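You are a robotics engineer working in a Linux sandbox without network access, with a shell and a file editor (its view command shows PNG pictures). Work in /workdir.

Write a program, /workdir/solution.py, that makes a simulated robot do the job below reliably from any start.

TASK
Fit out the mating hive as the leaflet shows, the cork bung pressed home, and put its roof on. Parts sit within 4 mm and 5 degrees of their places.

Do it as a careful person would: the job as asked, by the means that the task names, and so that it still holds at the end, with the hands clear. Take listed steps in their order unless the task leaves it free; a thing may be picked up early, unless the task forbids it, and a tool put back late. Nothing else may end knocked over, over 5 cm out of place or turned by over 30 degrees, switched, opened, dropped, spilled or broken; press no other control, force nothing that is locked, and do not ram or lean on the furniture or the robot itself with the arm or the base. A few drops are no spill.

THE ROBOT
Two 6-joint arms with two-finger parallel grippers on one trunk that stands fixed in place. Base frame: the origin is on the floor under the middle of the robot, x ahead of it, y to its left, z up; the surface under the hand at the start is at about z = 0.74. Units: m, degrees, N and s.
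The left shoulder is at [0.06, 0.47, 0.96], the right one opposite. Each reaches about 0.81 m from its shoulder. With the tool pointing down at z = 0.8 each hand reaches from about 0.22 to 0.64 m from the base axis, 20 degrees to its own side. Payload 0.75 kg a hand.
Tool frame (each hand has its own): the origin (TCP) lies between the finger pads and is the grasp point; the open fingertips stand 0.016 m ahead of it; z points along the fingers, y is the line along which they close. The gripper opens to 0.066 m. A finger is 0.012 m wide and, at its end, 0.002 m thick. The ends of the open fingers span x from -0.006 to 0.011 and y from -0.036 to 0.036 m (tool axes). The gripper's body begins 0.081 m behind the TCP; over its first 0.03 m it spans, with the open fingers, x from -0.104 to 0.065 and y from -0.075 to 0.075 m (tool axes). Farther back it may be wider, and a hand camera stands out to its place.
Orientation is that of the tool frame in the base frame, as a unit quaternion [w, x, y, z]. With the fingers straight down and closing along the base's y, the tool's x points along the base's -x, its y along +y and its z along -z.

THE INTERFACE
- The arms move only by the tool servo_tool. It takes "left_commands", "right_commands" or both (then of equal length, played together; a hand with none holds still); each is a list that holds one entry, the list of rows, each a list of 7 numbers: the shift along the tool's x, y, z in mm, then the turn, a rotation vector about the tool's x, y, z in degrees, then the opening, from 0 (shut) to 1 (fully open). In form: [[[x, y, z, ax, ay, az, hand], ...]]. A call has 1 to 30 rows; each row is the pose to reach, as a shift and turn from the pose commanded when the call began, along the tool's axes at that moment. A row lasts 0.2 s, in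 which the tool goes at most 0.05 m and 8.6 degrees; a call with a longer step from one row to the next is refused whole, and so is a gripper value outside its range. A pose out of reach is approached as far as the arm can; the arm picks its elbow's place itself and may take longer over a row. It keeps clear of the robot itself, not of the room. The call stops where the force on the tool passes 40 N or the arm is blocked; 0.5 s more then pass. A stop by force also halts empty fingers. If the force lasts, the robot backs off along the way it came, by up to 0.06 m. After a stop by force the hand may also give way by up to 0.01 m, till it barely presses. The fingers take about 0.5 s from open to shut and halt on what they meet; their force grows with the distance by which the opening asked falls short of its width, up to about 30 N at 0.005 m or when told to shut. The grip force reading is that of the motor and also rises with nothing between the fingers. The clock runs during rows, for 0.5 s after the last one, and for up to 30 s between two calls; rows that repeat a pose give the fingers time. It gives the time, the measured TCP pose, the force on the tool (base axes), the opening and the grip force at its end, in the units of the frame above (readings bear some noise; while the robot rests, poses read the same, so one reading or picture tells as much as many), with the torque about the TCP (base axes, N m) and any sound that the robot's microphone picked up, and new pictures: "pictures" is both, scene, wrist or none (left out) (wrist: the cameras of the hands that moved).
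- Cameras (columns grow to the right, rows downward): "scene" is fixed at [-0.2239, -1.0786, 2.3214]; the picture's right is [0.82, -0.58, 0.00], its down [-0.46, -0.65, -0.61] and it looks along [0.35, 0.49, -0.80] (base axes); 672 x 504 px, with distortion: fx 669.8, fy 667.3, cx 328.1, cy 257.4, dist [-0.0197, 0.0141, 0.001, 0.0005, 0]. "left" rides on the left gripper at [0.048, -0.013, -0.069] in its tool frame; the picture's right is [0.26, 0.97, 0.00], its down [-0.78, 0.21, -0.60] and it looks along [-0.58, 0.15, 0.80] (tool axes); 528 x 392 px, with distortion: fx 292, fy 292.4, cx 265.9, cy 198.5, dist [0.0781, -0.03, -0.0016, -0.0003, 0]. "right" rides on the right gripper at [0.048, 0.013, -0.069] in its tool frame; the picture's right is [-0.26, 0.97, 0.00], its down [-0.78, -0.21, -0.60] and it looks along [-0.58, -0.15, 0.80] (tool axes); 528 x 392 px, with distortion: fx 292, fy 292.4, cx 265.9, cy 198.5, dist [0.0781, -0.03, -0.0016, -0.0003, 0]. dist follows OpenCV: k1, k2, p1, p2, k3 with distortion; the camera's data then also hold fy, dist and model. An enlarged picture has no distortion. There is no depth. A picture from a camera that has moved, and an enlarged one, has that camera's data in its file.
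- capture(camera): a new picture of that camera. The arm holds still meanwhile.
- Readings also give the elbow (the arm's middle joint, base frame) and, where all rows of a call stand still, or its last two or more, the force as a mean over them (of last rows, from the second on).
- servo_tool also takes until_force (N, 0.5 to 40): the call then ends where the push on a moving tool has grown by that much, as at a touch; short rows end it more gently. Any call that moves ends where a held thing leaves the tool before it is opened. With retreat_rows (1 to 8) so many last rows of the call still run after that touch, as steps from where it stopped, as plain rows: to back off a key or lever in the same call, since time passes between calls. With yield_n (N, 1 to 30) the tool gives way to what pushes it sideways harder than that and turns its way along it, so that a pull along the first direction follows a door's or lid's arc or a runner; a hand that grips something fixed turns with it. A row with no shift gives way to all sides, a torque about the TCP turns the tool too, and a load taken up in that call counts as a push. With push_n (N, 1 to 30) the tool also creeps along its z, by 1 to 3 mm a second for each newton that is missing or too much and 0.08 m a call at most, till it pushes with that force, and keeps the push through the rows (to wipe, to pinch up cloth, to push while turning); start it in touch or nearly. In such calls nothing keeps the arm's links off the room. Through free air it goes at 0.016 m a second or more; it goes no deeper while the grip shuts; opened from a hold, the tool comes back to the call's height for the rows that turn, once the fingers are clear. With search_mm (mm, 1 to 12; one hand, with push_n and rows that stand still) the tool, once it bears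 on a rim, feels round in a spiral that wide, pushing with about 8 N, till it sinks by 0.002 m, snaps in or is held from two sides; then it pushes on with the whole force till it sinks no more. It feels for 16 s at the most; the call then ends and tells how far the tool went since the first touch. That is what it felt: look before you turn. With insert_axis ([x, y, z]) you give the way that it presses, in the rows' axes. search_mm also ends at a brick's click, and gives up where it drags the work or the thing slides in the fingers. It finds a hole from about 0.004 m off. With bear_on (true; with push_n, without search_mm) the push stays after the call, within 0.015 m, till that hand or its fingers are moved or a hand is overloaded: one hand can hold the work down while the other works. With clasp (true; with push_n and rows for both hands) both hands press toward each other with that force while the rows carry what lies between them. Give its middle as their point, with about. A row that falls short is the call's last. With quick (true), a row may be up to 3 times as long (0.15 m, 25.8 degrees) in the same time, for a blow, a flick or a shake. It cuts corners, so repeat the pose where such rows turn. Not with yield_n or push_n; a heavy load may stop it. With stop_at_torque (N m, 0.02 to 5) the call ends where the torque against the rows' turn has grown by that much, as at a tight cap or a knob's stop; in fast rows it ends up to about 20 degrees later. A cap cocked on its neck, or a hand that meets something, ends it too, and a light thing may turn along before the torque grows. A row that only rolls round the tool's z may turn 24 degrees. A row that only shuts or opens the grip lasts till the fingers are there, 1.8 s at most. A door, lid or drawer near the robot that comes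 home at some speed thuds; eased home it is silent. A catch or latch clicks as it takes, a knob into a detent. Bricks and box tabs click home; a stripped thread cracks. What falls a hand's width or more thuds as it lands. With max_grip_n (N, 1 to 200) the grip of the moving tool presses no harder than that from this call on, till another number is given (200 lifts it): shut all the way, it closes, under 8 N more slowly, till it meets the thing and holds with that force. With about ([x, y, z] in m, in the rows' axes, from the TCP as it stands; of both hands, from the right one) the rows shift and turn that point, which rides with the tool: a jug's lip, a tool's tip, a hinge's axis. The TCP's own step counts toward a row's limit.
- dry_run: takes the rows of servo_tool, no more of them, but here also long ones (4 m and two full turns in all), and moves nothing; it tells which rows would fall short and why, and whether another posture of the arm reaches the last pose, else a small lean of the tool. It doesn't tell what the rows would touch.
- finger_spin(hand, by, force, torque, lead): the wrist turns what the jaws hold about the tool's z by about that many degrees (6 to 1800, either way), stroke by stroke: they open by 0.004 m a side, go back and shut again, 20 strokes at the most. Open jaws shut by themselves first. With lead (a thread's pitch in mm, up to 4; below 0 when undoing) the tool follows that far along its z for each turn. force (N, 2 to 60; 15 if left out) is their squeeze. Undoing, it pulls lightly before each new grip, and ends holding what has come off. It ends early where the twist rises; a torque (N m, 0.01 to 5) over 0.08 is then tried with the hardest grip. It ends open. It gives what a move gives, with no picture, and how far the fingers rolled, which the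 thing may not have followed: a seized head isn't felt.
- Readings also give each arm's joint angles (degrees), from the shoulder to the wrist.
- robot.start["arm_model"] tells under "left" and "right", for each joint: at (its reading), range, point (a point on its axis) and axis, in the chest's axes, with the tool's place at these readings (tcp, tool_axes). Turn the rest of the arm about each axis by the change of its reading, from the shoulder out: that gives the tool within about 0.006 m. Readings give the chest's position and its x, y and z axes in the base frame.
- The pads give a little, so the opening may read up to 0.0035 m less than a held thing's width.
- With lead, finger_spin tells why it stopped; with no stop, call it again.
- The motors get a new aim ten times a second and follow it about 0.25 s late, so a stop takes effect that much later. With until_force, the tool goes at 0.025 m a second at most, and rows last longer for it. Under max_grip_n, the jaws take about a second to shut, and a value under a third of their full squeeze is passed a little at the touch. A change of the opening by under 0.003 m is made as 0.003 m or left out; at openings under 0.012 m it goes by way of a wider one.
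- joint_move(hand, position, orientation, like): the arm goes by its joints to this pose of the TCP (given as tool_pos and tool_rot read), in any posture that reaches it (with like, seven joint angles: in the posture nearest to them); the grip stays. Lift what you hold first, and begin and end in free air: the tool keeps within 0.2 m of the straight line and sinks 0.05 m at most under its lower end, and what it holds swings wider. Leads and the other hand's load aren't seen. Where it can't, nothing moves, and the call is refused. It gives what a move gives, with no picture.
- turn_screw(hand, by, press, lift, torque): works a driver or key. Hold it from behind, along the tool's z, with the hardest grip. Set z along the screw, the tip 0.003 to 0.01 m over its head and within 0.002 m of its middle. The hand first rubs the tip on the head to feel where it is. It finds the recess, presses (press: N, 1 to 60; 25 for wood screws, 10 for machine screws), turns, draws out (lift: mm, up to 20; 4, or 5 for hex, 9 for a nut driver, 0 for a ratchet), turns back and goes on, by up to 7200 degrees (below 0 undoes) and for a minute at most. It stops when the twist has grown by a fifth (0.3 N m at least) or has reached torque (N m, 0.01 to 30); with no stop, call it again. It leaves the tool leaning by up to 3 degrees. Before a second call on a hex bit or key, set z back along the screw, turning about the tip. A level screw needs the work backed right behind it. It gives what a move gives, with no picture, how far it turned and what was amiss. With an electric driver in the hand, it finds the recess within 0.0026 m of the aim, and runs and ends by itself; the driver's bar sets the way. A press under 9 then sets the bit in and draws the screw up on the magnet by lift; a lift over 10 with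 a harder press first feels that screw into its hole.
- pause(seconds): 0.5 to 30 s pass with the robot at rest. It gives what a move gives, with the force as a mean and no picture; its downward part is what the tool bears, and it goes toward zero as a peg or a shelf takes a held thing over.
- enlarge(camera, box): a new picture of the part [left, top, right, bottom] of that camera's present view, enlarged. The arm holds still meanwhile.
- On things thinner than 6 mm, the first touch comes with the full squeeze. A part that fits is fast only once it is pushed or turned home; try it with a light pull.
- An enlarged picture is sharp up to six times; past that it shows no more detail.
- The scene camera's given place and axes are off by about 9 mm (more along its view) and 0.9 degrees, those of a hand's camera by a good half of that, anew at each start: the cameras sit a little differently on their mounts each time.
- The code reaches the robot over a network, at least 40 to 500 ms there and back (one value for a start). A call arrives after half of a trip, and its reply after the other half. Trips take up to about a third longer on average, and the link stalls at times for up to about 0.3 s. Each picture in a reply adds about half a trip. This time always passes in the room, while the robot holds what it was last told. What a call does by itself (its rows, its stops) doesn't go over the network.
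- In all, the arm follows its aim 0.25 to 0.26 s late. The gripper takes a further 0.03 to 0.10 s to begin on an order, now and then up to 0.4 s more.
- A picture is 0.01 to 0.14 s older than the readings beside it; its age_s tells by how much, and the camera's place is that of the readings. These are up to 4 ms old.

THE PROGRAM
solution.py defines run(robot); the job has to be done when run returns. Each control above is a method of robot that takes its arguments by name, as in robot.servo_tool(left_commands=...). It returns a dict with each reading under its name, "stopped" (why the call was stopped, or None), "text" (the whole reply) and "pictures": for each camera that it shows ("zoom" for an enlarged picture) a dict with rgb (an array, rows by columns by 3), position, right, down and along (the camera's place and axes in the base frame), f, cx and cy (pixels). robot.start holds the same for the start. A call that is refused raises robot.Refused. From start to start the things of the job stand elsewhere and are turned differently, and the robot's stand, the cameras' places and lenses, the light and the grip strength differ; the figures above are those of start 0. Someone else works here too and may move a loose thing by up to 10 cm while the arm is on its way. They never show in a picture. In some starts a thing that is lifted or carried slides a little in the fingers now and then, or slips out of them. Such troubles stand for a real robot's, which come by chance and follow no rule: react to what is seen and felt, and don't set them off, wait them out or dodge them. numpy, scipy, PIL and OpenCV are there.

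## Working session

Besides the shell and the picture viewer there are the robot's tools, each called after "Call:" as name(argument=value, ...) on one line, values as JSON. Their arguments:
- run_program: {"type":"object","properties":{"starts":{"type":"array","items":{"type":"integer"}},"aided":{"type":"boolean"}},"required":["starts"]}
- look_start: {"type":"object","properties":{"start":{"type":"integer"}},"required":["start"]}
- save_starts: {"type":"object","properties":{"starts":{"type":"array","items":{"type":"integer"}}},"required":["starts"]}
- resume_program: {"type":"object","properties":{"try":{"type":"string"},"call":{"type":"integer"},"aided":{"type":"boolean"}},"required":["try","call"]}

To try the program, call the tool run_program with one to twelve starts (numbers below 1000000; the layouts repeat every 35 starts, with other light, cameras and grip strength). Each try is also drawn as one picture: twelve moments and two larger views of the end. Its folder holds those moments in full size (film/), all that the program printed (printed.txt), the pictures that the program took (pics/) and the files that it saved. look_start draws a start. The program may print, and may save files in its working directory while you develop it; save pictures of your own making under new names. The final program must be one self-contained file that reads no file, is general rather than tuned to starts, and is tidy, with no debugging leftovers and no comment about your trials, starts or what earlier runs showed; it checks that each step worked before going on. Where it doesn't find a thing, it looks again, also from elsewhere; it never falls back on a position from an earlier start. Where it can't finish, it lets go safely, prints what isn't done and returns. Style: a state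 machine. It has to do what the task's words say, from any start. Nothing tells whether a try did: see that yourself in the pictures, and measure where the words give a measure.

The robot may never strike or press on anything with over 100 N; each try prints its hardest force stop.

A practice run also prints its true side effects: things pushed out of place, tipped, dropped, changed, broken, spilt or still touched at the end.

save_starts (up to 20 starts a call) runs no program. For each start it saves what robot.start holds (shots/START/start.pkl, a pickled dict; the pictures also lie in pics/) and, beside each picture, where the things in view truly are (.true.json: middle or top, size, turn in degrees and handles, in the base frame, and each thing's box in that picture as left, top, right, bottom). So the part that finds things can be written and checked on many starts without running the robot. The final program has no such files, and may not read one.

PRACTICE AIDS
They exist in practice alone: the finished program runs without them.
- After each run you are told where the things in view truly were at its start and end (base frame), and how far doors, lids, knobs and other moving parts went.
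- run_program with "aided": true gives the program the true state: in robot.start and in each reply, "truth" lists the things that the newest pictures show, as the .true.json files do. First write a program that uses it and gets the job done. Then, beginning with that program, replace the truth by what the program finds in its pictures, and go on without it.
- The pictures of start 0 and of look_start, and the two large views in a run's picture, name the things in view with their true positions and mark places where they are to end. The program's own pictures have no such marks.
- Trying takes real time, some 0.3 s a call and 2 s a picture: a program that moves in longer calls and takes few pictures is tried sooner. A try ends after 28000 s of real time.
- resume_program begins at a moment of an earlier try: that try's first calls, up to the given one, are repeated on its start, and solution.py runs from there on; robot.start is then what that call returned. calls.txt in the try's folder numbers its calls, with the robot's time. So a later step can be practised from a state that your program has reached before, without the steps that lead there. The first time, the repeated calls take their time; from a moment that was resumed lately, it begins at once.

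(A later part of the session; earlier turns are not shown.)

```bash
cd /workdir; cat src/c_vision.py src/d_belief.py
```

```text
# ----------------------------------------------------------------------------------------- vision

Match = namedtuple('Match', 'pose score evidence information pull')
Outline = namedtuple('Outline', 'pixels normals lengths scale jacobian')


class View:
    """One picture, free of distortion. Poses given to it are in its camera's frame."""

    def __init__(self, rgb, focal=1.0, centre=(0, 0)):
        self.rgb, self.focal, self.centre = rgb, focal, np.array(centre)
        self.size = np.array(rgb.shape[1::-1])
        log = np.log(cv2.GaussianBlur(rgb.astype(np.float32), (0, 0), 0.8) + 25)
        self.tones = np.dstack([log.mean(2), 1.2 * (log[..., 0] - log[..., 1]), 0.8 * (log[..., 1] - log[..., 2])])
        soft = cv2.GaussianBlur(self.tones, (0, 0), 0.8)
        self.slopes = cv2.Sobel(soft, -1, 1, 0) / 8, cv2.Sobel(soft, -1, 0, 1) / 8
        self.faint = 0.004 + 1.5 * float(np.median(norm(np.dstack(self.slopes), axis=2)))
        self._half = self._bins = None

    @classmethod
    def of(cls, picture):
        rgb, f, cx, cy = picture['rgb'], picture['f'], picture['cx'], picture['cy']
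        if 'dist' in picture:
            lens, ideal = (np.array([[f, 0, cx], [0, fy, cy], [0, 0, 1]]) for fy in (picture['fy'], f))
            maps = cv2.initUndistortRectifyMap(lens, np.array(picture['dist'], float), None, ideal, rgb.shape[1::-1], cv2.CV_32FC1)
            rgb = cv2.remap(rgb, *maps, cv2.INTER_CUBIC, borderMode=cv2.BORDER_REPLICATE)
        return cls(rgb, f, (cx, cy))

    def half(self):
        if self._half is None:
            w, h = self.size // 2
            small = cv2.resize(self.rgb[:2 * h, :2 * w].astype(np.float32), (w, h), interpolation=cv2.INTER_AREA)
            self._half = View(small, self.focal / 2, (self.centre - 0.5) / 2)
        return self._half

    def wood(self):
        """The tones of the bench."""
        tones = self.tones[::4, ::4].reshape(-1, 3)
        woody = (np.abs(tones[:, 1:] - (0.23, 0.26)) < (0.15, 0.11)).all(1)
        return np.median(tones[woody] if woody.mean() > 0.05 else tones, axis=0)

    def painted(self, points, paint):
        """How well the picture bears out a paint at these points; above 0.1 it does. Glare tells nothing against it."""
        uv = self.pixels(points)[None]
        like = likeness(self.read(self.tones, uv) - self.wood(), paint) + 0.27 * (paint == 'wood')
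        return np.maximum(like, np.where(self.read(self.rgb, uv).max(2) > 248, 0.25, -1)).mean()

    def pixels(self, points):
        return self.centre + self.focal * points[..., :2] / np.maximum(points[..., 2:], 1)

    def shows(self, points, border=3):
        uv = self.pixels(points)
        return (points[..., 2] > 20) & (uv > border).all(-1) & (uv < self.size - 1 - border).all(-1)

    @staticmethod
    def read(image, uv):
        uv = uv.astype(np.float32)
        return cv2.remap(image, uv[..., 0], uv[..., 1], cv2.INTER_LINEAR, borderMode=cv2.BORDER_REPLICATE)

    def edginess(self, across, along):
        """Near 1 on a clear edge of the wanted direction, about 0 on texture, below 0 on one that crosses it."""
        across, along = norm(across, axis=-1), norm(along, axis=-1)
        return (across - along) / (np.hypot(across, along) + self.faint)

    def bins(self):
        if self._bins is None:
            gx, gy = self.slopes
            turns = [(float(np.cos(a)), float(np.sin(a))) for a in np.arange(8) * np.pi / 8]
            self._bins = [cv2.GaussianBlur(self.edginess(c * gx + s * gy, c * gy - s * gx), (0, 0), 0.6) for c, s in turns]
        return self._bins

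    def samples(self, shape, M, bodies):
        index = shape.showing(inv(M)[:3, 3])
        points = apply(M, shape.points[index])
        inside = self.shows(points)
        return index[inside][~hidden(points[inside], np.zeros(3), bodies)]

    def outline(self, shape, M, index):
        """The samples in the picture, and how far each moves across its edge for a twist of the shape."""
        points, run = apply(M, shape.points[index]), shape.tangents[index] @ M[:3, :3].T
        depth = np.maximum(points[:, 2:], 1)
        flat = run[:, :2] - points[:, :2] * run[:, 2:] / depth
        stretch, scale = norm(flat, axis=1) + 1e-9, self.focal / depth[:, 0]
        normals = np.c_[-flat[:, 1], flat[:, 0]] / stretch[:, None]
        push = np.c_[normals, -(normals * points[:, :2] / depth).sum(1)] @ M[:3, :3] * scale[:, None]
        return Outline(self.pixels(points), normals, stretch * scale * shape.lengths[index], scale,
                       np.c_[push, np.cross(shape.points[index], push)])

    def nearest_edges(self, line, width, low, high):
        """For each sample, the offset along its normal of the likeliest edge between the bounds, and how clear that is."""
        steps = np.arange(-int(2 * width) - 3, int(2 * width) + 4)
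        across = line.pixels[:, None] + steps[:, None] * line.normals[:, None]
        along = (line.normals[:, ::-1] * (1, -1))[:, None]
        profile = sum(self.read(self.tones, across + k * along) for k in (-1.5, 0, 1.5)) / 3
        slope = norm(profile[:, 2:] - profile[:, :-2], axis=2) / 2
        mid = slope[:, 1:-1]
        clear = ((mid >= slope[:, 2:]) & (mid > slope[:, :-2])) * mid / (mid + 2 * self.faint)
        clear *= (steps[2:-2] > low[:, None]) & (steps[2:-2] < high[:, None])
        best, row = (clear * np.exp(-0.5 * (steps[2:-2] / width) ** 2)).argmax(1), np.arange(len(mid))
        a, b, c = (slope[row, best + k] for k in range(3))
        return steps[best + 2] + np.clip(0.5 * (a - c) / (a - 2 * b + c - 1e-9), -0.5, 0.5), clear[row, best]

    def support(self, line):
        """The picture's edginess at each sample."""
        slack = np.maximum(0.5, 0.25 * line.scale)[:, None, None] * np.array([-1, 0, 1])[:, None]
        gx, gy = (self.read(g, line.pixels[:, None] + slack * line.normals[:, None]) for g in self.slopes)
        c, s = line.normals.T[..., None, None]
        return self.edginess(c * gx + s * gy, c * gy - s * gx).max(1)

    def refine(self, shape, M, expected, covariance, bodies, widths):
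        """Pull the shape onto the picture's edges, held back by what is known of its pose."""
        prior = np.linalg.inv(covariance)
        for k, width in enumerate(widths):
            if k % 3 == 0:
                index = self.samples(shape, M, bodies)
                if len(index) < 10:
                    return None
            line = self.outline(shape, M, index)
            width = max(width, 0.45 * np.median(line.scale))
            lengths, low, high = claims(line)
            offset, clear = self.nearest_edges(line, width, low - 0.3 * width, high + 0.3 * width)
            trust = clear * lengths / np.maximum(12, 10 * line.scale) / (0.1 + (0.15 * line.scale) ** 2)
            J, drift, step = line.jacobian, log6(inv(expected) @ M), np.zeros(6)
            for _ in range(4):
                weight = trust / (1 + (2 * (offset - J @ step) / width) ** 2) ** 2
                information, pull = J.T @ (J * weight[:, None]), J.T @ (weight * offset)
                step = np.linalg.solve(information + prior, pull - prior @ drift)
            M = M @ exp6(step)
        line = self.outline(shape, M, index)
        lengths, support = claims(line)[0], self.support(line)
        return Match(M, np.average(support, weights=lengths), lengths @ (support - 0.25), information, pull - information @ step)

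    def sweep(self, line, reach):
        """The outline's mean edginess for every shift of up to reach pixels."""
        size = 2 * reach + 1
        every = slice(None, None, 1 + len(line.pixels) // 240)
        direction = np.round(np.arctan2(line.normals[every, 1], line.normals[every, 0]) * 8 / np.pi).astype(int) % 8
        corner = np.round(line.pixels[every]).astype(int)
        padded = [cv2.copyMakeBorder(b, reach, reach, reach, reach, cv2.BORDER_CONSTANT) for b in self.bins()]
        total = np.zeros((size, size), np.float32)
        for k, (u, v), length in zip(direction, corner, line.lengths[every].tolist()):
            total += length * padded[k][v:v + size, u:u + size]
        return total / line.lengths[every].sum()

    def match(self, shape, M, covariance, bodies):
        """The best match of a shape that is expected at M with this covariance, or None.

        Shifts across the picture are swept; the two widest of the other directions are sampled."""
        index = self.samples(shape, M, bodies)
        if len(index) < 10:
            return None
        middle = shape.points[index].mean(0)
        x, y, z = apply(M, middle)[0]
        lens = self.focal / z * np.array([[1, 0, -x / z], [0, 1, -y / z]]) @ M[:3, :3]
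        lens = np.c_[lens, np.cross(middle, lens)]
        blur = lens @ covariance @ lens.T + np.eye(2)
        root = square_root(covariance - covariance @ lens.T @ np.linalg.solve(blur, lens @ covariance))
        line = self.outline(shape, M, index)
        _, sizes, modes = np.linalg.svd(line.jacobian @ root / np.sqrt(len(index)), False)
        reach, view, coarse = 3 * np.sqrt(np.linalg.eigvalsh(blur)[1]), self, 1
        while max(reach, 5 * sizes[0]) > 25 * coarse and shape.radius * view.focal > 60 * z:
            view, coarse = view.half(), 2 * coarse
        n = int(min(reach / coarse, 120)) + 1
        moves = coarse * np.stack(grid(*[np.arange(-n, n + 1)] * 2)[::-1], 1)
        costs, starts = moves @ np.linalg.inv(blur), []
        counts = np.minimum(sizes[:2] / coarse * 1.2, (7, 3)).astype(int)
        for draw in np.stack(grid(*[np.arange(-c, c + 1) * 2.6 / (c + 0.5) for c in counts]), 1):
            trial = M @ exp6(root @ modes[:2].T @ draw)
            inside = index[view.shows(apply(trial, shape.points[index]), 0)]
            if 2 * len(inside) > len(index):
                merit = view.sweep(view.outline(shape, trial, inside), n)
                merit = merit - 0.005 * ((costs * moves).sum(1).reshape(merit.shape) + draw @ draw)
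                starts += [(merit.flat[k], trial @ exp6(covariance @ lens.T @ costs[k])) for k in peaks(merit, 2)]
        starts.sort(key=lambda start: -start[0])
        widths = np.geomspace(np.clip(min(sizes[0], max(sizes[2], coarse)) + 1.5 * coarse, 2.5, 9), 1.5, 6)
        found = [self.refine(shape, start, M, covariance, bodies, widths) for _, start in starts[:4]]
        found = [m._replace(evidence=m.evidence / claims(line)[0].sum()) for m in found if m]
        return max(found, key=lambda m: m.evidence - 0.004 * surprise(M, m.pose, covariance), default=None)


def likeness(tint, paint):
    """How much more a colour, given as its difference from the bench's, is like the paint than the bench is."""
    own = np.array(TINTS[paint], np.float32)
    scale = np.float32([0.35, 1, 1]) / np.float32(0.11 + 0.2 * norm(own[1:]))
    like, bench = (np.exp(-0.5 * ((scale * (colour - own)) ** 2).sum(-1)) for colour in (tint, 0))
    return (like - bench) * (0.4 if paint == 'wood' else 1)


def claims(line):
    """Edges that run side by side compete for what the picture shows.

    For each sample: its share of its length, and how far its claim reaches to either side."""
    near = cKDTree(line.pixels).query(line.pixels, min(14, len(line.pixels)))[1]
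    offsets, normals = line.pixels[near] - line.pixels[:, None], line.normals[:, None]
    across, along = (offsets * normals).sum(2), (offsets * normals[..., ::-1] * (1, -1)).sum(2)
    reach = (line.lengths[near] + line.lengths[:, None]) / 2
    overlap = np.clip(reach - np.abs(along), 0, np.minimum(line.lengths[near], line.lengths[:, None])) / line.lengths[:, None]
    overlap *= np.abs((line.normals[near] * normals).sum(2)) > 0.9
    crowd = (overlap * np.exp(-0.5 * (across / 1.8) ** 2)).sum(1)
    low, high = (np.where((overlap > 0.25) & (side * across > 1), np.abs(across), 99).min(1) * side / 2 for side in (-1, 1))
    return line.lengths / np.maximum(crowd, 1), low, high


def square_root(covariance):
    values, vectors = np.linalg.eigh(covariance)
    return vectors * np.sqrt(np.maximum(values, 0))


def peaks(image, count):
    """Flat indices of the highest local maxima."""
    image = image.astype(np.float32)
    tops = np.flatnonzero(image >= cv2.dilate(image, np.ones((5, 5), np.uint8)))
    return tops[np.argsort(-image.ravel()[tops])[:count]]


def surprise(expected, found, covariance):
    twist = log6(inv(expected) @ found)
    return twist @ np.linalg.solve(covariance, twist)


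# ----------------------------------------------------------------------------------------- belief

class Belief:
    """A Kalman filter over small corrections to a tree of poses."""
    SIZE = 200

    def __init__(self):
        self.covariance, self.nodes = np.zeros((self.SIZE, self.SIZE)), []

    def enrol(self, node, covariance):
        start = self.nodes[-1].slot.stop if self.nodes else 0
        node.belief, node.slot = self, slice(start, start + len(covariance))
        self.covariance[node.slot, node.slot] = covariance
        self.nodes.append(node)

    def correct(self, node, camera, match, noise):
        """Take in a match of the node as the camera sees it, which bears this further noise."""
        J, P, total = node.seen_from(camera)[1], self.covariance, np.zeros(self.SIZE)
        gain = P @ J.T @ np.linalg.inv(np.eye(6) + match.information @ (J @ P @ J.T + noise))
        for _ in range(3):
            off = log6(inv(camera.pose @ match.pose) @ node.pose) - J @ total
            step = gain @ (match.pull - match.information @ off) - total
            total += step
            for each in self.nodes:
                each.nudge(step[each.slot])
        P -= gain @ match.information @ J @ P
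        P[:] = (P + P.T) / 2


class Node:
    """A pose relative to a parent node, or to the base frame."""

    def __init__(self, belief, parent, local, covariance):
        self.parent, self.local = parent, local
        belief.enrol(self, covariance)

    @property
    def pose(self):
        return self.parent.pose @ self.local if self.parent else self.local

    def sensitivity(self):
        return np.eye(6)

    def nudge(self, step):
        self.local = self.local @ exp6(step)

    def jacobian(self):
        J = adjoint(inv(self.local)) @ self.parent.jacobian() if self.parent else np.zeros((6, Belief.SIZE))
        J[:, self.slot] += self.sensitivity()
        return J

    def seen_from(self, other):
        """This pose in the other node's frame, with its Jacobian."""
        if other is None:
            return self.pose, self.jacobian()
        M = inv(other.pose) @ self.pose
        return M, self.jacobian() - adjoint(inv(M)) @ other.jacobian()

    def doubt(self, other):
        J = self.seen_from(other)[1]
        return J @ self.belief.covariance @ J.T

    def loosen(self, covariance, keep=1.0):
        P = self.belief.covariance
        P[self.slot] *= keep
        P[:, self.slot] *= keep
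        P[self.slot, self.slot] += covariance


def spread_in(frame, length, angle):
    """Like spread, with the deviations along and about the axes of a frame other than the twist's own."""
    return adjoint(frame) @ spread(length, angle) @ adjoint(frame).T


class Site(namedtuple('Site', 'base local gates')):
    """A place for a thing, in another thing or else in the base frame.

    The gates are the heights over it at which the thing, on its way down, enters something narrow."""

    @property
    def pose(self):
        return self.base.pose @ self.local if self.base else self.local

    @property
    def bases(self):
        return [self.base] + self.base.bases if self.base else []

    @property
    def rise(self):
        return max(self.gates, default=20) + 12


class Thing(Node):
    def __init__(self, belief, name, kind):
        super().__init__(belief, None, EYE4, np.zeros((6, 6)))
        self.name, self.kind, self.shape = name, kind, kind.shape
        self.site = self.holder = None
        self.missed = False         # by the latest picture that should have shown it

    @property
    def known(self):
        return bool(self.holder or self.site and (not self.site.base or self.site.base.known))

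    @property
    def bases(self):
        """What the thing rests in, what that rests in, and so on."""
        return self.site.bases if self.site else []

    @property
    def whereabouts(self):
        return self.site._replace(local=self.local) if self.site else Site(None, self.pose, ())

    def play(self, size):
        """Covariance of a slip in the fingers, or of a push where the thing rests, of about this size."""
        if self.holder:
            return spread_in(inv(self.local) @ PINCH, size * np.array([1, 0.2, 1]), size * np.array([0.4, 1.5, 0.4]))
        lift = min(size, 5) * (0.6 if self.site.base or self.pose[2, 2] < 0.99 else 0.05)
        return spread_in(pose(rotation=self.pose[:3, :3].T), (size, size, lift), (lift, lift, size))

    def rest(self, site, size):
        self.site, self.holder, self.missed = site, None, False
        self.parent, self.local = site.base, site.local
        self.loosen(self.play(size), keep=0)

    def forget(self):
        self.local = self.pose
        self.site = self.holder = self.parent = None

    def hold(self, arm, grip):
        self.site, self.holder = None, arm
        self.parent, self.local = arm.tool, inv(grip.tool)
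        self.loosen(self.play(1.5), keep=0)
```

```bash
cd /workdir; cat src/e_arm.py
```

```text
# ------------------------------------------------------------------------------------------- arms

UPPER, BEND, FORE, HAND = 305.8, 11.22, 300.0, 200.0
OPEN, HOVER = 66.0, 45.0
LOWEST, HIGHEST = np.array([-100, -60, 31, -125, 18, -168]), np.array([100, 66, 150, 125, 120, 168])


def joint_frames(q):
    """The frames of the six joints, after each has turned, and the tool's, from the shoulder."""
    frames = [turn('z', q[..., 0])]
    for link, axis, angle in ((0, 'y', q[..., 1] + BEND), (UPPER, 'y', q[..., 2] - BEND), (FORE, 'z', q[..., 3]),
                              (0, 'y', q[..., 4]), (0, 'z', q[..., 5])):
        frames.append(frames[-1] @ shift(z=link) @ turn(axis, angle))
    return frames + [frames[-1] @ shift(z=HAND)]


def joint_angles(T):
    """Joint angles, elbow up, for a tool pose from the shoulder; the arm is straight where it falls short."""
    wrist = T[..., :3, 3] - HAND * T[..., :3, 2]
    far = norm(wrist, axis=-1)
    bend = np.arccos(np.clip((far ** 2 - UPPER ** 2 - FORE ** 2) / (2 * UPPER * FORE), -1, 1))
    lift = np.arccos(wrist[..., 2] / far) - np.arctan2(FORE * np.sin(bend), UPPER + FORE * np.cos(bend))
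    swing, lift, bend = np.degrees([np.arctan2(wrist[..., 1], wrist[..., 0]), lift, bend])
    M = inv(turn('z', swing) @ turn('y', lift + bend)) @ T
    hand = np.degrees([np.arctan2(M[..., 1, 2], M[..., 0, 2]), np.arccos(np.clip(M[..., 2, 2], -1, 1)),
                       np.arctan2(M[..., 2, 1], -M[..., 2, 0])])
    return np.stack([swing, lift - BEND, bend + BEND, *hand], -1)


def weight_on_joints(frames):
    """Roughly the share of its greatest gravity torque that each joint bears."""
    elbow, wrist, hand = frames[2][..., :3, 3], frames[3][..., :3, 3], (frames[6] @ shift(-15, 0, -90))[..., :3, 3]
    centres = [hand * 0, (elbow + wrist + hand) / 3, (wrist + hand) / 2, hand, hand, hand]
    arms = [np.cross(centre - frame[..., :3, 3], (0, 0, -1)) for centre, frame in zip(centres, frames)]
    return np.stack([(arm * frame[..., :3, axis]).sum(-1) / most for arm, frame, axis, most in
                     zip(arms, frames, (2, 1, 1, 2, 1, 2), (1, 500, 350, 110, 110, 110))], -1)


def strain(q):
    """A cost that grows near the ends of the joints' ranges, and is infinite beyond them."""
    room = np.minimum(q - LOWEST, HIGHEST - q)
    cost = (np.maximum(0, 1 - room / (20, 10, 14, 40, 15, 15)) ** 2).sum(-1) * 2
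    return np.where((room > 0).all(-1), cost, np.inf)


def finger_section(z):
    """Extent along x, and along y beyond the pinched face, of a finger at this z of the tool."""
    levels = (-82, -53, -44, -36, 16)
    return [np.interp(z, levels, v) for v in ((-23, -25, -23.5, -21.1, -2.4), (22, 29, 26, 18.1, 8),
                                              (9, 6.6, 5.7, 4.9, -0.5), (28, 26, 25, 24, 0.5))]


def finger_solids(side, half_opening, fat=0.0):
    def section(z):
        x0, x1, y0, y1 = finger_section(z)
        return cuboid(x0 - fat, x1 + fat, side * (half_opening + y0 - fat), side * (half_opening + y1 + fat), z, z + fat)
    return [(np.vstack([section(16), section(-36)]), 'black'),
            (np.vstack([section(z) for z in (-36, -44, -53, -82)]), 'plain')]


@lru_cache(maxsize=None)
def finger_balls(opening):
    """Points all over both fingers."""
    points = []
    for z in (16, 13, 10, 7, 3, -1, -6, -11, -17, -23, -29, -36, -44, -53, -65):
        x0, x1, y0, y1 = finger_section(z)
        points += [(x, side * (opening / 2 + y), z) for x in np.linspace(x0, x1, 3 if z > -15 else 4) for y in (y0, y1) for side in (-1, 1)]
    return np.array(points)


class Joints(Node):
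    """The pose that the motors' readings give, corrected for each joint's offset and its give under weight."""

    def __init__(self, belief, parent, readings):
        self.parent, self.readings, self.errors = parent, readings, np.zeros(12)
        root = np.diag([0.3, 0.45, 0.3, 1.9, 1.4, 1.9, 0, 0.15, 0.15, 0.25, 0.2, 0.1])
        root[0, 3] = -0.5           # the waist's offset partly makes up for the forearm's
        belief.enrol(self, root @ root.T)
        self.nudge(0)

    def error(self, q):
        return self.errors[:6] + self.errors[6:] * weight_on_joints(joint_frames(q))

    def nudge(self, step):
        self.errors += step
        self.local = joint_frames(self.readings + self.error(self.readings))[-1]

    def sensitivity(self):
        frames = joint_frames(self.readings + self.error(self.readings))
        J = np.radians([adjoint(inv(frames[-1]) @ frame)[:, 3 + axis] for frame, axis in zip(frames, (2, 1, 1, 2, 1, 2))]).T
        return np.c_[J, J * weight_on_joints(frames)]


class Stopped(Exception):
    """The robot cut a move short."""


class Arm:
    """One arm. It aims past each joint's friction, and learns how far from every free move."""
    SWAY = spread(0.4, 0.12)

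    def __init__(self, robot, belief, side):
        self.robot, self.side, self.sign = robot, side, 1 if side == 'left' else -1
        model = robot.start['arm_model'][side]
        self.shoulder = shift(*1000 * (np.array(robot.start['chest position']) + model['point'][1]))
        self.bias, camera = 0.0, camera_reading(robot.start['pictures'][side])
        tool = self.tool_reading(robot.start)
        self.mount = pose((47.8, -12.7 * self.sign, -69.3), tool[:3, :3].T @ camera[:3, :3])
        self.bias = (camera @ inv(self.mount) - tool)[:3, 3]    # between the pictures' data and the tool's readings
        self.base = Node(belief, None, self.shoulder, spread(2.5, 0.28))
        self.joints = Joints(belief, self.base, joint_angles(inv(self.shoulder) @ camera @ inv(self.mount)))
        self.flange = Node(belief, self.joints, EYE4, spread(1.3, 0.15))
        self.tool = Node(belief, self.flange, EYE4, self.SWAY)
        self.camera = Node(belief, self.tool, self.mount, spread((3, 3, 7), 0.4))
        self.opening, self.jaws = 1000 * robot.start[side + '_opening'], OPEN
        self.other = self.held = self.grip = None
        self.calibrated = False
        self.wider, self.play_doubt = np.zeros(6), np.tile(np.diag([0.5, 0.02]), (6, 1, 1))
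        self.aim = self.q + self.play(self.q)[0]
        self.fingers = [Shape(finger_solids(side, 0, 0.7), gap=50) for side in (-1, 1)]
        y = -13 * self.sign
        self.palm = Shape([(cuboid(*size), 'hand') for size in (
            (-20, 20, -73, 73, -101, -72), (-30, 30, -30, 30, -215, -100), (-106, -20, -24, 24, -133, -90),
            (20, 66, y - 9, y + 9, -88, -66))], gap=50)
        self.link = Shape([(cuboid(-28, 28, -35, 35, -30, FORE), 'link')], gap=100)
        self.palm_balls = np.array([(0, v, -87, 24) for v in range(-56, 57, 28)] + [(0, 0, z, 38) for z in range(-125, -210, -25)]
                                   + [(-82, v, -111, 32) for v in (-8, 8)] + [(-45, 0, -115, 22), (55, y, -77, 16), (32, y, -80, 12)], float)

    # -- where the arm is, and where it would be

    @property
    def q(self):
        return self.joints.readings

    def tool_reading(self, reply):
        w, x, y, z = reply[self.side + '_tool_rot']
        return pose(1000 * np.array(reply[self.side + '_tool_pos']) + self.bias, Rotation.from_quat([x, y, z, w]).as_matrix())

    def read(self, tool):
        q = joint_angles(inv(self.shoulder) @ tool)
        keep = np.exp(-norm(q - self.q) / 40)
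        self.tool.local = exp6(keep * log6(self.tool.local))
        self.tool.loosen((1 - keep ** 2) * self.SWAY, keep)
        self.joints.readings = q
        self.joints.nudge(0)

    def frames(self, q):
        """Upper arm, forearm and tool as they truly stand at these readings."""
        frames = joint_frames(q + self.joints.error(q))
        return self.base.local @ frames[1], self.base.local @ frames[2], self.base.local @ frames[6] @ self.flange.local @ self.tool.local

    def solve(self, T):
        """The readings at which the tool truly is at T."""
        q = joint_angles(inv(self.base.local) @ T @ inv(self.flange.local @ self.tool.local))
        return q - self.joints.error(q - self.joints.errors[:6])

    def hand_bodies(self, tool, opening):
        return [(shape, tool @ shift(y=side * opening / 2)) for shape, side in zip(self.fingers, (-1, 1))] + [(self.palm, tool)]

    def bodies(self, q=None, fingers_only=False):
        upper, fore, tool = self.frames(self.q if q is None else q)
        hand = self.hand_bodies(tool, self.opening)
        return hand[:2] if fingers_only else hand + [(self.link, upper), (self.link, fore)]

    def hand_balls(self, opening):
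        """Centres and radii of balls that cover the hand, in the tool's frame."""
        tips = finger_balls(round(opening))
        return np.vstack([tips, self.palm_balls[:, :3]]), np.r_[np.zeros(len(tips)), self.palm_balls[:, 3] + 3]

    def balls(self, q, opening):
        (upper, fore, tool), (hand, radii) = self.frames(q), self.hand_balls(opening)
        along = shift(z=np.arange(0, FORE, 50))[:, :3, 3]
        centres = np.concatenate([apply(tool, hand), apply(fore, along), apply(upper, along[2:])], -2)
        return centres, np.r_[radii, np.full(2 * len(along) - 2, 47)]

    # -- moving

    def play(self, q):
        """Middle and half width of the band of (aim - reading) within which each joint sticks."""
        lean = np.sin(np.radians(q[1] + BEND)) - 0.5
        return (np.array([0, -1.38 - 1.2 * lean, -0.46, 0, 0.1, 0]),
                np.array([0.19, 1.19 + 0.62 * lean, 0.47, 0.14, 0.24, 0.13]) + self.wider)

    def learn(self, miss, way, travel):
        """Correct the notions of the aim and of the play from how far the driven joints missed."""
        for j in range(6):
            P, h = self.play_doubt[j], np.array([1.0, -way[j]])
            P += np.diag([0.002 + (0.004 * travel) ** 2, 0.0002])
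            if way[j]:
                gain = P @ h / (h @ P @ h + 0.015 + min(0.06, (0.01 * travel) ** 2))
                self.aim[j] += gain[0] * miss[j]
                self.wider[j] = np.clip(self.wider[j] + gain[1] * miss[j], -0.12, 0.4)
                P -= np.outer(gain, h @ P)

    def distrust_aim(self):
        self.play_doubt[:, 0, 0] += 0.5

    def send(self, aims, jaws, **options):
        """Play the aims as rows, in as few calls as they fit, and return the last reply."""
        poses = joint_frames(np.vstack([self.aim, aims]))[-1]
        first = 0
        while first < len(aims):
            twists = np.array([log6(inv(poses[first]) @ T) for T in poses[first + 1:first + 31]])
            count = int(np.cumprod(norm(twists[:, 3:], axis=1) < 2.9).sum())
            rows = np.c_[twists[:count, :3], np.degrees(twists[:count, 3:]), np.clip(jaws[first:first + count] / OPEN, 0, 1)]
            reply = self.robot.servo_tool(**{self.side + '_commands': [rows.tolist()]}, **options)
            first += count
            self.aim, self.jaws = np.array(aims[first - 1]), jaws[first - 1]
            for arm in (self, self.other):
                arm.read(arm.tool_reading(reply))
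                arm.opening = 1000 * reply[arm.side + '_opening']
            if reply['stopped']:
                self.aim = self.q + self.play(self.q)[0]
                self.distrust_aim()
                raise Stopped(reply['stopped'])
        return reply

    def drive(self, path, jaws=None, free=True, hold=1):
        """Lead the readings through the path, one row for each of its points."""
        start = q = self.q
        aim, aims, way = self.aim, [], np.zeros(6)
        for goal in path:
            middle, half = self.play(goal)
            step = np.sign(goal - q) * (np.abs(goal - q) > 0.06)
            if not aims:
                aim = q + middle + np.where(step != 0, step * half, np.clip(aim - q - middle, -half, half))
                aims.append(aim)
            aim = np.where(step != 0, goal + middle + step * half, aim)
            q, way = np.where(step != 0, goal, q), np.where(step != 0, step, way)
            aims.append(aim)
        aims = subdivided(np.vstack([self.aim, aims, [aim] * hold]), 46, 8)
        self.send(aims, np.full(len(aims), self.jaws if jaws is None else jaws))
        if free:
            self.learn(self.q - q, way, norm(q - start))

    def swing(self, waypoints, jaws=None):
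        """Go through joint-space waypoints, starting and ending gently."""
        fine = subdivided(np.vstack([self.q, waypoints]), 4, 1)
        fine = np.vstack([self.q, fine])
        effort = np.r_[0, np.cumsum(row_shares(fine, *((26, 6) if self.held else (36, 7.2))))]
        count = int(effort[-1] + 2.5)
        speed = np.minimum(1, np.minimum(np.arange(count) + 0.8, np.arange(count)[::-1] + 0.4) / 2)
        marks = effort[-1] * np.cumsum(speed) / speed.sum()
        self.drive(np.stack([np.interp(marks, effort, angle) for angle in fine.T], 1), jaws)

    def glide(self, T, step=12.0, **options):
        """Take the tool along a straight line to T, at about step a row."""
        length, angle = apart(self.tool.pose, T)
        count = int(max(length / step, angle / 4) + 1.5)
        shares = np.linspace(0, 1, count + 1)[1:]
        path = self.solve(between(self.tool.pose, T, shares + 0.15 * np.sin(np.pi * shares) * shares))
        if (path[:, 2] < BEND + 8).any():
            raise Stopped('out of reach')
        self.drive(path, **options)

    def miss(self, T):
        """How far the held thing, or else the fingertips, are at worst from where the pose T would have them."""
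        points = apply(self.held.local, self.held.shape.corners) if self.held else cuboid(-15, 15, -15, 15, -15, 15)
        return norm((apply(self.tool.pose, points) - apply(T, points)) * (1, 1, 0.5), axis=1).max()

    def settle(self, T, tolerance=0.7, tries=6):
        """Nudge the tool until it is at T; the tolerance grows with each try."""
        for k in range(tries):
            if self.miss(T) < tolerance + 0.08 * k:
                return
            self.glide(T)

    def has(self, grip):
        """Whether the shut jaws stand as far apart as they would on this grip."""
        return max(grip.width - 5.5, 0.3) < self.opening < grip.width + 3

    def push(self, force):
        """Push straight down with this force, and tell whether something was heard to snap in."""
        axis = self.tool.pose[2, :3] * -1
        reply = self.send(np.tile(self.aim, (15, 1)), np.full(15, self.jaws), push_n=force, insert_axis=axis.tolist())
        self.aim = self.q + self.play(self.q)[0]
        self.distrust_aim()
        return 'snap' in reply['text']

    def set_jaws(self, opening, rows=2):
        self.send(np.tile(self.aim, (rows, 1)), np.full(rows, float(opening)))


def row_shares(path, length, angle):
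    """How many rows of this length or angle each step of a joint-space path needs."""
    tools = joint_frames(path)[-1]
    steps = inv(tools[:-1]) @ tools[1:]
    turned = np.degrees(np.arccos(np.clip((np.trace(steps, axis1=1, axis2=2) - 2) / 2, -1, 1)))
    return np.max([norm(steps[:, :3, 3], axis=1) / length, turned / angle, np.abs(np.diff(path, axis=0)).max(1) / (1.3 * angle)], 0)


def subdivided(path, length, angle):
    """The path, less its first point, with steps no larger than this length and angle at the tool."""
    return np.vstack([np.linspace(a, b, int(n) + 2)[1:] for a, b, n in zip(path, path[1:], row_shares(path, length, angle))])


def camera_reading(picture):
    axes = np.c_[picture['right'], picture['down'], picture['along']]
    return pose(1000 * np.array(picture['position']), Rotation.from_matrix(axes).as_matrix())
```

```bash
cd /workdir; cat src/f_cell.py
```

```text
# ------------------------------------------------------------------------------------------- cell

class Stuck(Exception):
    """No way was found to do something."""


class Cell:
    """The arms and things on the bench, and free ways between them."""

    def __init__(self, robot):
        self.robot, self.belief, kinds = robot, Belief(), catalogue()
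        self.arms = left, right = [Arm(robot, self.belief, side) for side in ('left', 'right')]
        left.other, right.other = right, left
        self.things = [Thing(self.belief, name, kinds[name]) for name in ['box', 'stand', 'block'] + [step[0] for step in STEPS]]
        self.box, self.stand, self.block, *self.parts = self.things
        self.fitted, self.backs, self.room = [], [570.0, 700.0], []
        self.bound_room()

    def bound_room(self):
        """Whatever else stands on the bench stands behind the job's things, so keep in front of them."""
        for thing in self.things:
            if thing.site:
                side = int(thing.pose[1, 3] < 250)
                self.backs[side] = max(self.backs[side], apply(thing.pose, thing.shape.corners)[:, 0].max() + 20)
        solids = [cuboid(200, 1200, -1200, 1200, 600, BENCH), cuboid(-200, 140, -300, 300, 600, 1000)]
        for x, (y0, y1, top) in zip(self.backs, ((260, 1200, 970), (-1200, 260, 1120))):
            solids.append(prism([(x, BENCH), (x + 0.3 * (top - BENCH), top), (1200, top), (1200, BENCH)], 1, y0, y1))
        self.room = [(Shape([(solid, 'room')], gap=2000), EYE4) for solid in solids]

    def task(self):
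        """The part that is to be fitted next, and its site."""
        name, base, local = STEPS[len(self.fitted)]
        things = [thing for thing in self.parts if thing.name == name and thing not in self.fitted]
        site = Site(next(thing for thing in self.things if thing.name == base), local, things[0].kind.gates)
        return min(things, key=lambda thing: apart(thing.pose, site.pose)[0]), site

    def bodies(self, *but):
        return [(thing.shape, thing.pose) for thing in self.things if thing.known and thing not in but]

    def obstacles(self, arm):
        return self.room + self.bodies(arm.held) + arm.other.bodies()

    @staticmethod
    def gaps(arm, q, bodies, opening=None):
        """The clearance of an arm and of what it holds at each set of readings."""
        centres, radii = arm.balls(q, arm.opening if opening is None else opening)
        if arm.held:
            probes = apply(arm.frames(q)[2] @ arm.held.local, arm.held.shape.probes)
            centres, radii = np.concatenate([centres, probes], -2), np.r_[radii, np.zeros(probes.shape[-2])]
        return clearance(centres, radii, bodies, 40.0)

    def widest_opening(self, arm, T, width):
        """How far the jaws may be open on their way down to a grip of this width at T."""
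        q, bodies = arm.solve(shift(z=[0, 8, 16, 28]) @ T), self.obstacles(arm)
        openings = np.minimum(width + 2 * np.array([14, 10, 7, ROOM]), OPEN)
        return max(openings, key=lambda opening: min(self.gaps(arm, q, bodies, opening).min(), 9))

    def route(self, arm, goal, opening):
        """Waypoints of a free way to these readings, or None."""
        bodies = self.obstacles(arm)
        first, last = self.gaps(arm, np.array([arm.q, goal]), bodies, opening)
        if last < 0:
            return None

        def free(path):
            fine = subdivided(np.vstack([arm.q, path]), 12, 4)
            done = np.arange(len(fine))
            needed = np.minimum(22, np.minimum(first - 2 + 2 * done, last - 2 + 2 * done[::-1]))
            return (self.gaps(arm, fine, bodies, opening) >= needed).all()

        def lifted(q):
            T = arm.frames(q)[2]
            inward = (arm.shoulder - T)[:2, 3] / norm((arm.shoulder - T)[:2, 3])
            steps = [(0, 0), (50, 0), (40, 60), (110, 0), (110, 90), (180, 60), (200, 160), (40, 180)]
            tries = arm.solve(np.array([shift(*(back * inward), up) @ T for up, back in steps]))
            return [via for k, via in enumerate(tries) if k == 0 or np.isfinite(strain(via))]

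        paths = [np.array([a, b, goal]) for a in lifted(arm.q) for b in lifted(goal)]
        paths.sort(key=lambda path: row_shares(np.vstack([arm.q, path]), 30, 8).sum())
        random = np.random.default_rng(0)
        for path in paths + [np.insert(path, 1, (path[0] + path[1]) / 2 + random.normal(0, (25, 15, 15, 20, 20, 40)), 0) for path in paths]:
            if np.isfinite(strain(path[1:-2])).all() and free(path):
                return path
        return None

    def travel(self, arm, T):
        """Take the tool to T, with the jaws open if they are empty. The other arm makes way if need be."""
        goal, jaws = arm.solve(T), None if arm.held else OPEN
        path = self.route(arm, goal, jaws)
        if not arm.other.held and (path is None or self.gaps(arm, goal, arm.other.bodies(), jaws) < 39):
            self.park(arm.other)
            path = self.route(arm, goal, jaws)
        if path is None:
            raise Stuck(f'no free way for the {arm.side} arm')
        arm.swing(path, jaws)

    def park(self, arm):
        goal = arm.solve(shift(240, 560 * arm.sign, 1080) @ turn('y', -15) @ DOWN)
        path = self.route(arm, goal, OPEN)
        if path is None:
            raise Stuck(f'the {arm.side} arm cannot withdraw')
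        if norm(arm.q - goal) > 5:
            arm.swing(path, None if arm.held else OPEN)


class Eyes:
    """The cameras. A look enlarges a thing and corrects the belief by what the picture shows."""
    GOOD = 0.42

    def __init__(self, cell):
        self.cell, pictures = cell, cell.robot.start['pictures']
        self.lenses = {name: View.of(picture) for name, picture in pictures.items()}
        self.arms = {arm.side: arm for arm in cell.arms}
        self.cameras = {arm.side: arm.camera for arm in cell.arms}
        self.cameras['scene'] = Node(cell.belief, None, camera_reading(pictures['scene']), spread((6, 6, 14), 0.7))

    def screens(self, name, *but):
        """All that may hide something from a camera, in that camera's frame."""
        bodies = self.cell.bodies(*but) + [body for arm in self.cell.arms for body in arm.bodies(fingers_only=arm.side == name)]
        back = inv(self.cameras[name].pose)
        return [(shape, back @ T) for shape, T in bodies]

    def shoot(self, name, points=None, margin=0.0):
        """A new picture; an enlarged one if these points, in the camera's frame, fill less than the whole."""
        lens, width = self.lenses[name], np.inf
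        if points is not None:
            uv, scale = lens.pixels(points), lens.focal / np.median(points[:, 2])
            span = ((np.ptp(uv, axis=0) + 2 * margin * scale) / lens.size).max()
            width = max(span, 1 / 6, scale / 3.5)
        if width > 0.85:
            picture = self.cell.robot.capture(camera=name)['pictures'][name]
        else:
            half = width * lens.size / 2
            centre = np.clip((uv.min(0) + uv.max(0)) / 2, half, lens.size - half)
            box = np.r_[centre - half, centre + half].round().astype(int).tolist()
            picture = self.cell.robot.enlarge(camera=name, box=box)['pictures']['zoom']
        if name in self.arms:
            self.arms[name].read(camera_reading(picture) @ inv(self.arms[name].mount))
        return View.of(picture)

    def accept(self, name, node, shape, match, noise=0.0):
        """Correct the belief by a match. Errors of the model itself count as noise, most of all along the view."""
        middle = apply(match.pose, shape.middle)[0]
        ray = match.pose[:3, :3].T @ middle / norm(middle)
        noise = noise + spread_in(shift(*shape.middle), 0.15, 0.1 + 6 / shape.radius)
        noise[:3, :3] += np.outer(ray, ray) * (0.12 * norm(middle) / shape.radius) ** 2
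        self.cell.belief.correct(node, self.cameras[name], match, noise)

    def calibrate(self, arm):
        """Find how a hand's camera sits, from its open fingers."""
        shape = Shape([solid for side in (-1, 1) for solid in finger_solids(side, arm.opening / 2)], gap=1)
        view, doubt = self.shoot(arm.side), arm.tool.doubt(arm.camera)
        silhouette = View(np.maximum(view.rgb, 55), view.focal, view.centre)
        matches = [silhouette.match(shape, shift(z=depth) @ inv(arm.camera.local), doubt, []) for depth in (-8, 0, 8)]
        match = max(filter(None, matches), key=lambda match: match.score, default=None)
        if match and match.score > 0.62:
            self.accept(arm.side, arm.tool, shape, match)
            arm.calibrated = True

    def follow(self, name, view, thing):
        """Match a thing in a picture: True if it is found, False if it is missing, None if too little of it is in view."""
        camera, screens = self.cameras[name], self.screens(name, thing)
        M, doubt = thing.seen_from(camera)[0], thing.doubt(camera) + spread(0.3, 0.2)
        if thing.shape.lengths[view.samples(thing.shape, M, screens)].sum() < 40 + thing.shape.radius:
            return None
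        slip = thing.play(5)
        near, far = (view.match(thing.shape, M, covariance, screens) for covariance in (doubt, doubt + slip))
        if near and (near.score < self.GOOD or surprise(M, near.pose, doubt) > 30):
            near = None
        if far and far.score > max(self.GOOD + 0.08, near.score - 0.03 if near else 0):
            if not near or far.evidence > near.evidence + min(0.15, 0.06 + surprise(M, far.pose, doubt) / 1500):
                thing.loosen(slip)
                near = far
        thing.missed = not near
        if near:
            own = thing.holder and thing.holder.side == name    # a hand's own camera sees a slip only end on
            self.accept(name, thing, thing.shape, near, thing.play(1) if own else 0.0)
        return bool(near)

    def look(self, name, thing, *others):
        """Enlarge the thing, and follow it and the others in that picture. The result is as that of follow."""
        M = thing.seen_from(self.cameras[name])[0]
        index = self.lenses[name].samples(thing.shape, M, self.screens(name, thing))
        if thing.shape.lengths[index].sum() < 40 + thing.shape.radius:
            return None
        others = [other for other in others if other and other.known]
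        margin = 3 * np.sqrt(np.trace(thing.doubt(self.cameras[name])[:3, :3])) + (35 if others else 12)
        view = self.shoot(name, apply(M, thing.shape.points[index]), margin)
        for other in others:
            self.follow(name, view, other)
        return self.follow(name, view, thing)

    def overlook(self, arm, point, distance, heading=0):
        """Bring an arm's camera high over a point, to look down on it as steeply as the arm allows."""
        ahead = np.degrees(np.arctan2(*(point - arm.shoulder[:3, 3])[1::-1])) + heading
        swerve, pitch, scale, roll = grid((-40, -20, 0, 20, 40), (84, 76, 68, 60, 50, 40), (0.85, 1, 1.2), (-30, 0, 30))
        aimed = shift(*point) @ turn('z', ahead + swerve - 90) @ turn('x', -90 - pitch) @ shift(z=-distance * scale)
        tools = aimed @ turn('z', roll + 15 * arm.sign) @ turn('x', -4) @ inv(arm.camera.local)
        q = arm.solve(tools)
        cost = strain(q) + (90 - pitch) / 12 + np.abs(swerve) / 60 + np.abs(roll) / 60 + 4 * np.abs(scale - 1)
        cost[(tools[:, 2, 3] < BENCH + 170) | (self.cell.gaps(arm, q, self.cell.room, OPEN) < 30)] = np.inf
        if np.isinf(cost.min()):
            raise Stuck(f'the {arm.side} arm cannot look there')
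        self.cell.travel(arm, tools[cost.argmin()])

    def inspect(self, thing):
        """Bring a free hand's camera to a good view of a thing, and tell whether the thing is seen there."""
        views = [(*self.vantage(arm, thing, [thing.pose]), arm) for arm in self.cell.arms if not arm.held]
        for _, T, arm in sorted(views, key=lambda view: view[0]):
            if T is not None:
                self.cell.travel(arm, T)
                seen = self.look(arm.side, thing, *thing.bases[::-1])
                if seen is not None:
                    return seen
        return False

    def vantage(self, arm, thing, poses, later=()):
        """The cost and the tool pose of the best view for an arm's camera on a thing at these poses.

        The bodies in later stand about then. A slip in the fingers shows best along their line of closing."""
        target = np.mean([apply(T, thing.shape.middle)[0] for T in poses], 0)
        heading, pitch, distance, roll = grid(np.arange(0, 360, 15), (22, 35, 50, 65), (210, 290, 380, 480, 600), (-40, 0, 40, 180))
        aimed = shift(*target) @ turn('z', heading - 90) @ turn('x', -90 - pitch) @ shift(z=-distance)
        cameras = aimed @ turn('z', roll + 180) @ turn('x', -8)
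        tools = cameras @ inv(arm.camera.local)
        q = arm.solve(tools)
        cost = strain(q) + distance / 250 + 3 * np.maximum(0, 2.3 * thing.shape.radius / distance - 1) + np.abs(q - arm.q).sum(1) / 400
        if thing.holder:
            cost -= 4 * (aimed[:, :3, 2] @ thing.holder.tool.pose[:3, 1]) ** 2
        cost[tools[:, 2, 3] < BENCH + 130] = np.inf
        keep = np.argsort(cost)[:min(350, np.isfinite(cost).sum())]
        screens = self.cell.bodies(thing) + arm.other.bodies() + list(later)
        if len(keep):
            keep = keep[self.cell.gaps(arm, q[keep], self.cell.obstacles(arm) + list(later), OPEN) > 30]
        if not len(keep):
            return np.inf, None
        probes = thing.shape.probes[::1 + len(thing.shape.probes) // 50]
        eyes = np.repeat(cameras[keep, :3, 3], len(probes), 0)
        for T in poses:
            seen = ~hidden(np.tile(apply(T, probes), (len(keep), 1)), eyes, screens + [(thing.shape, T)])
            cost[keep] -= 2 / len(poses) * np.log(seen.reshape(len(keep), -1).mean(1) + 0.02)
        best = keep[cost[keep].argmin()]
        return cost[best], tools[best]
```

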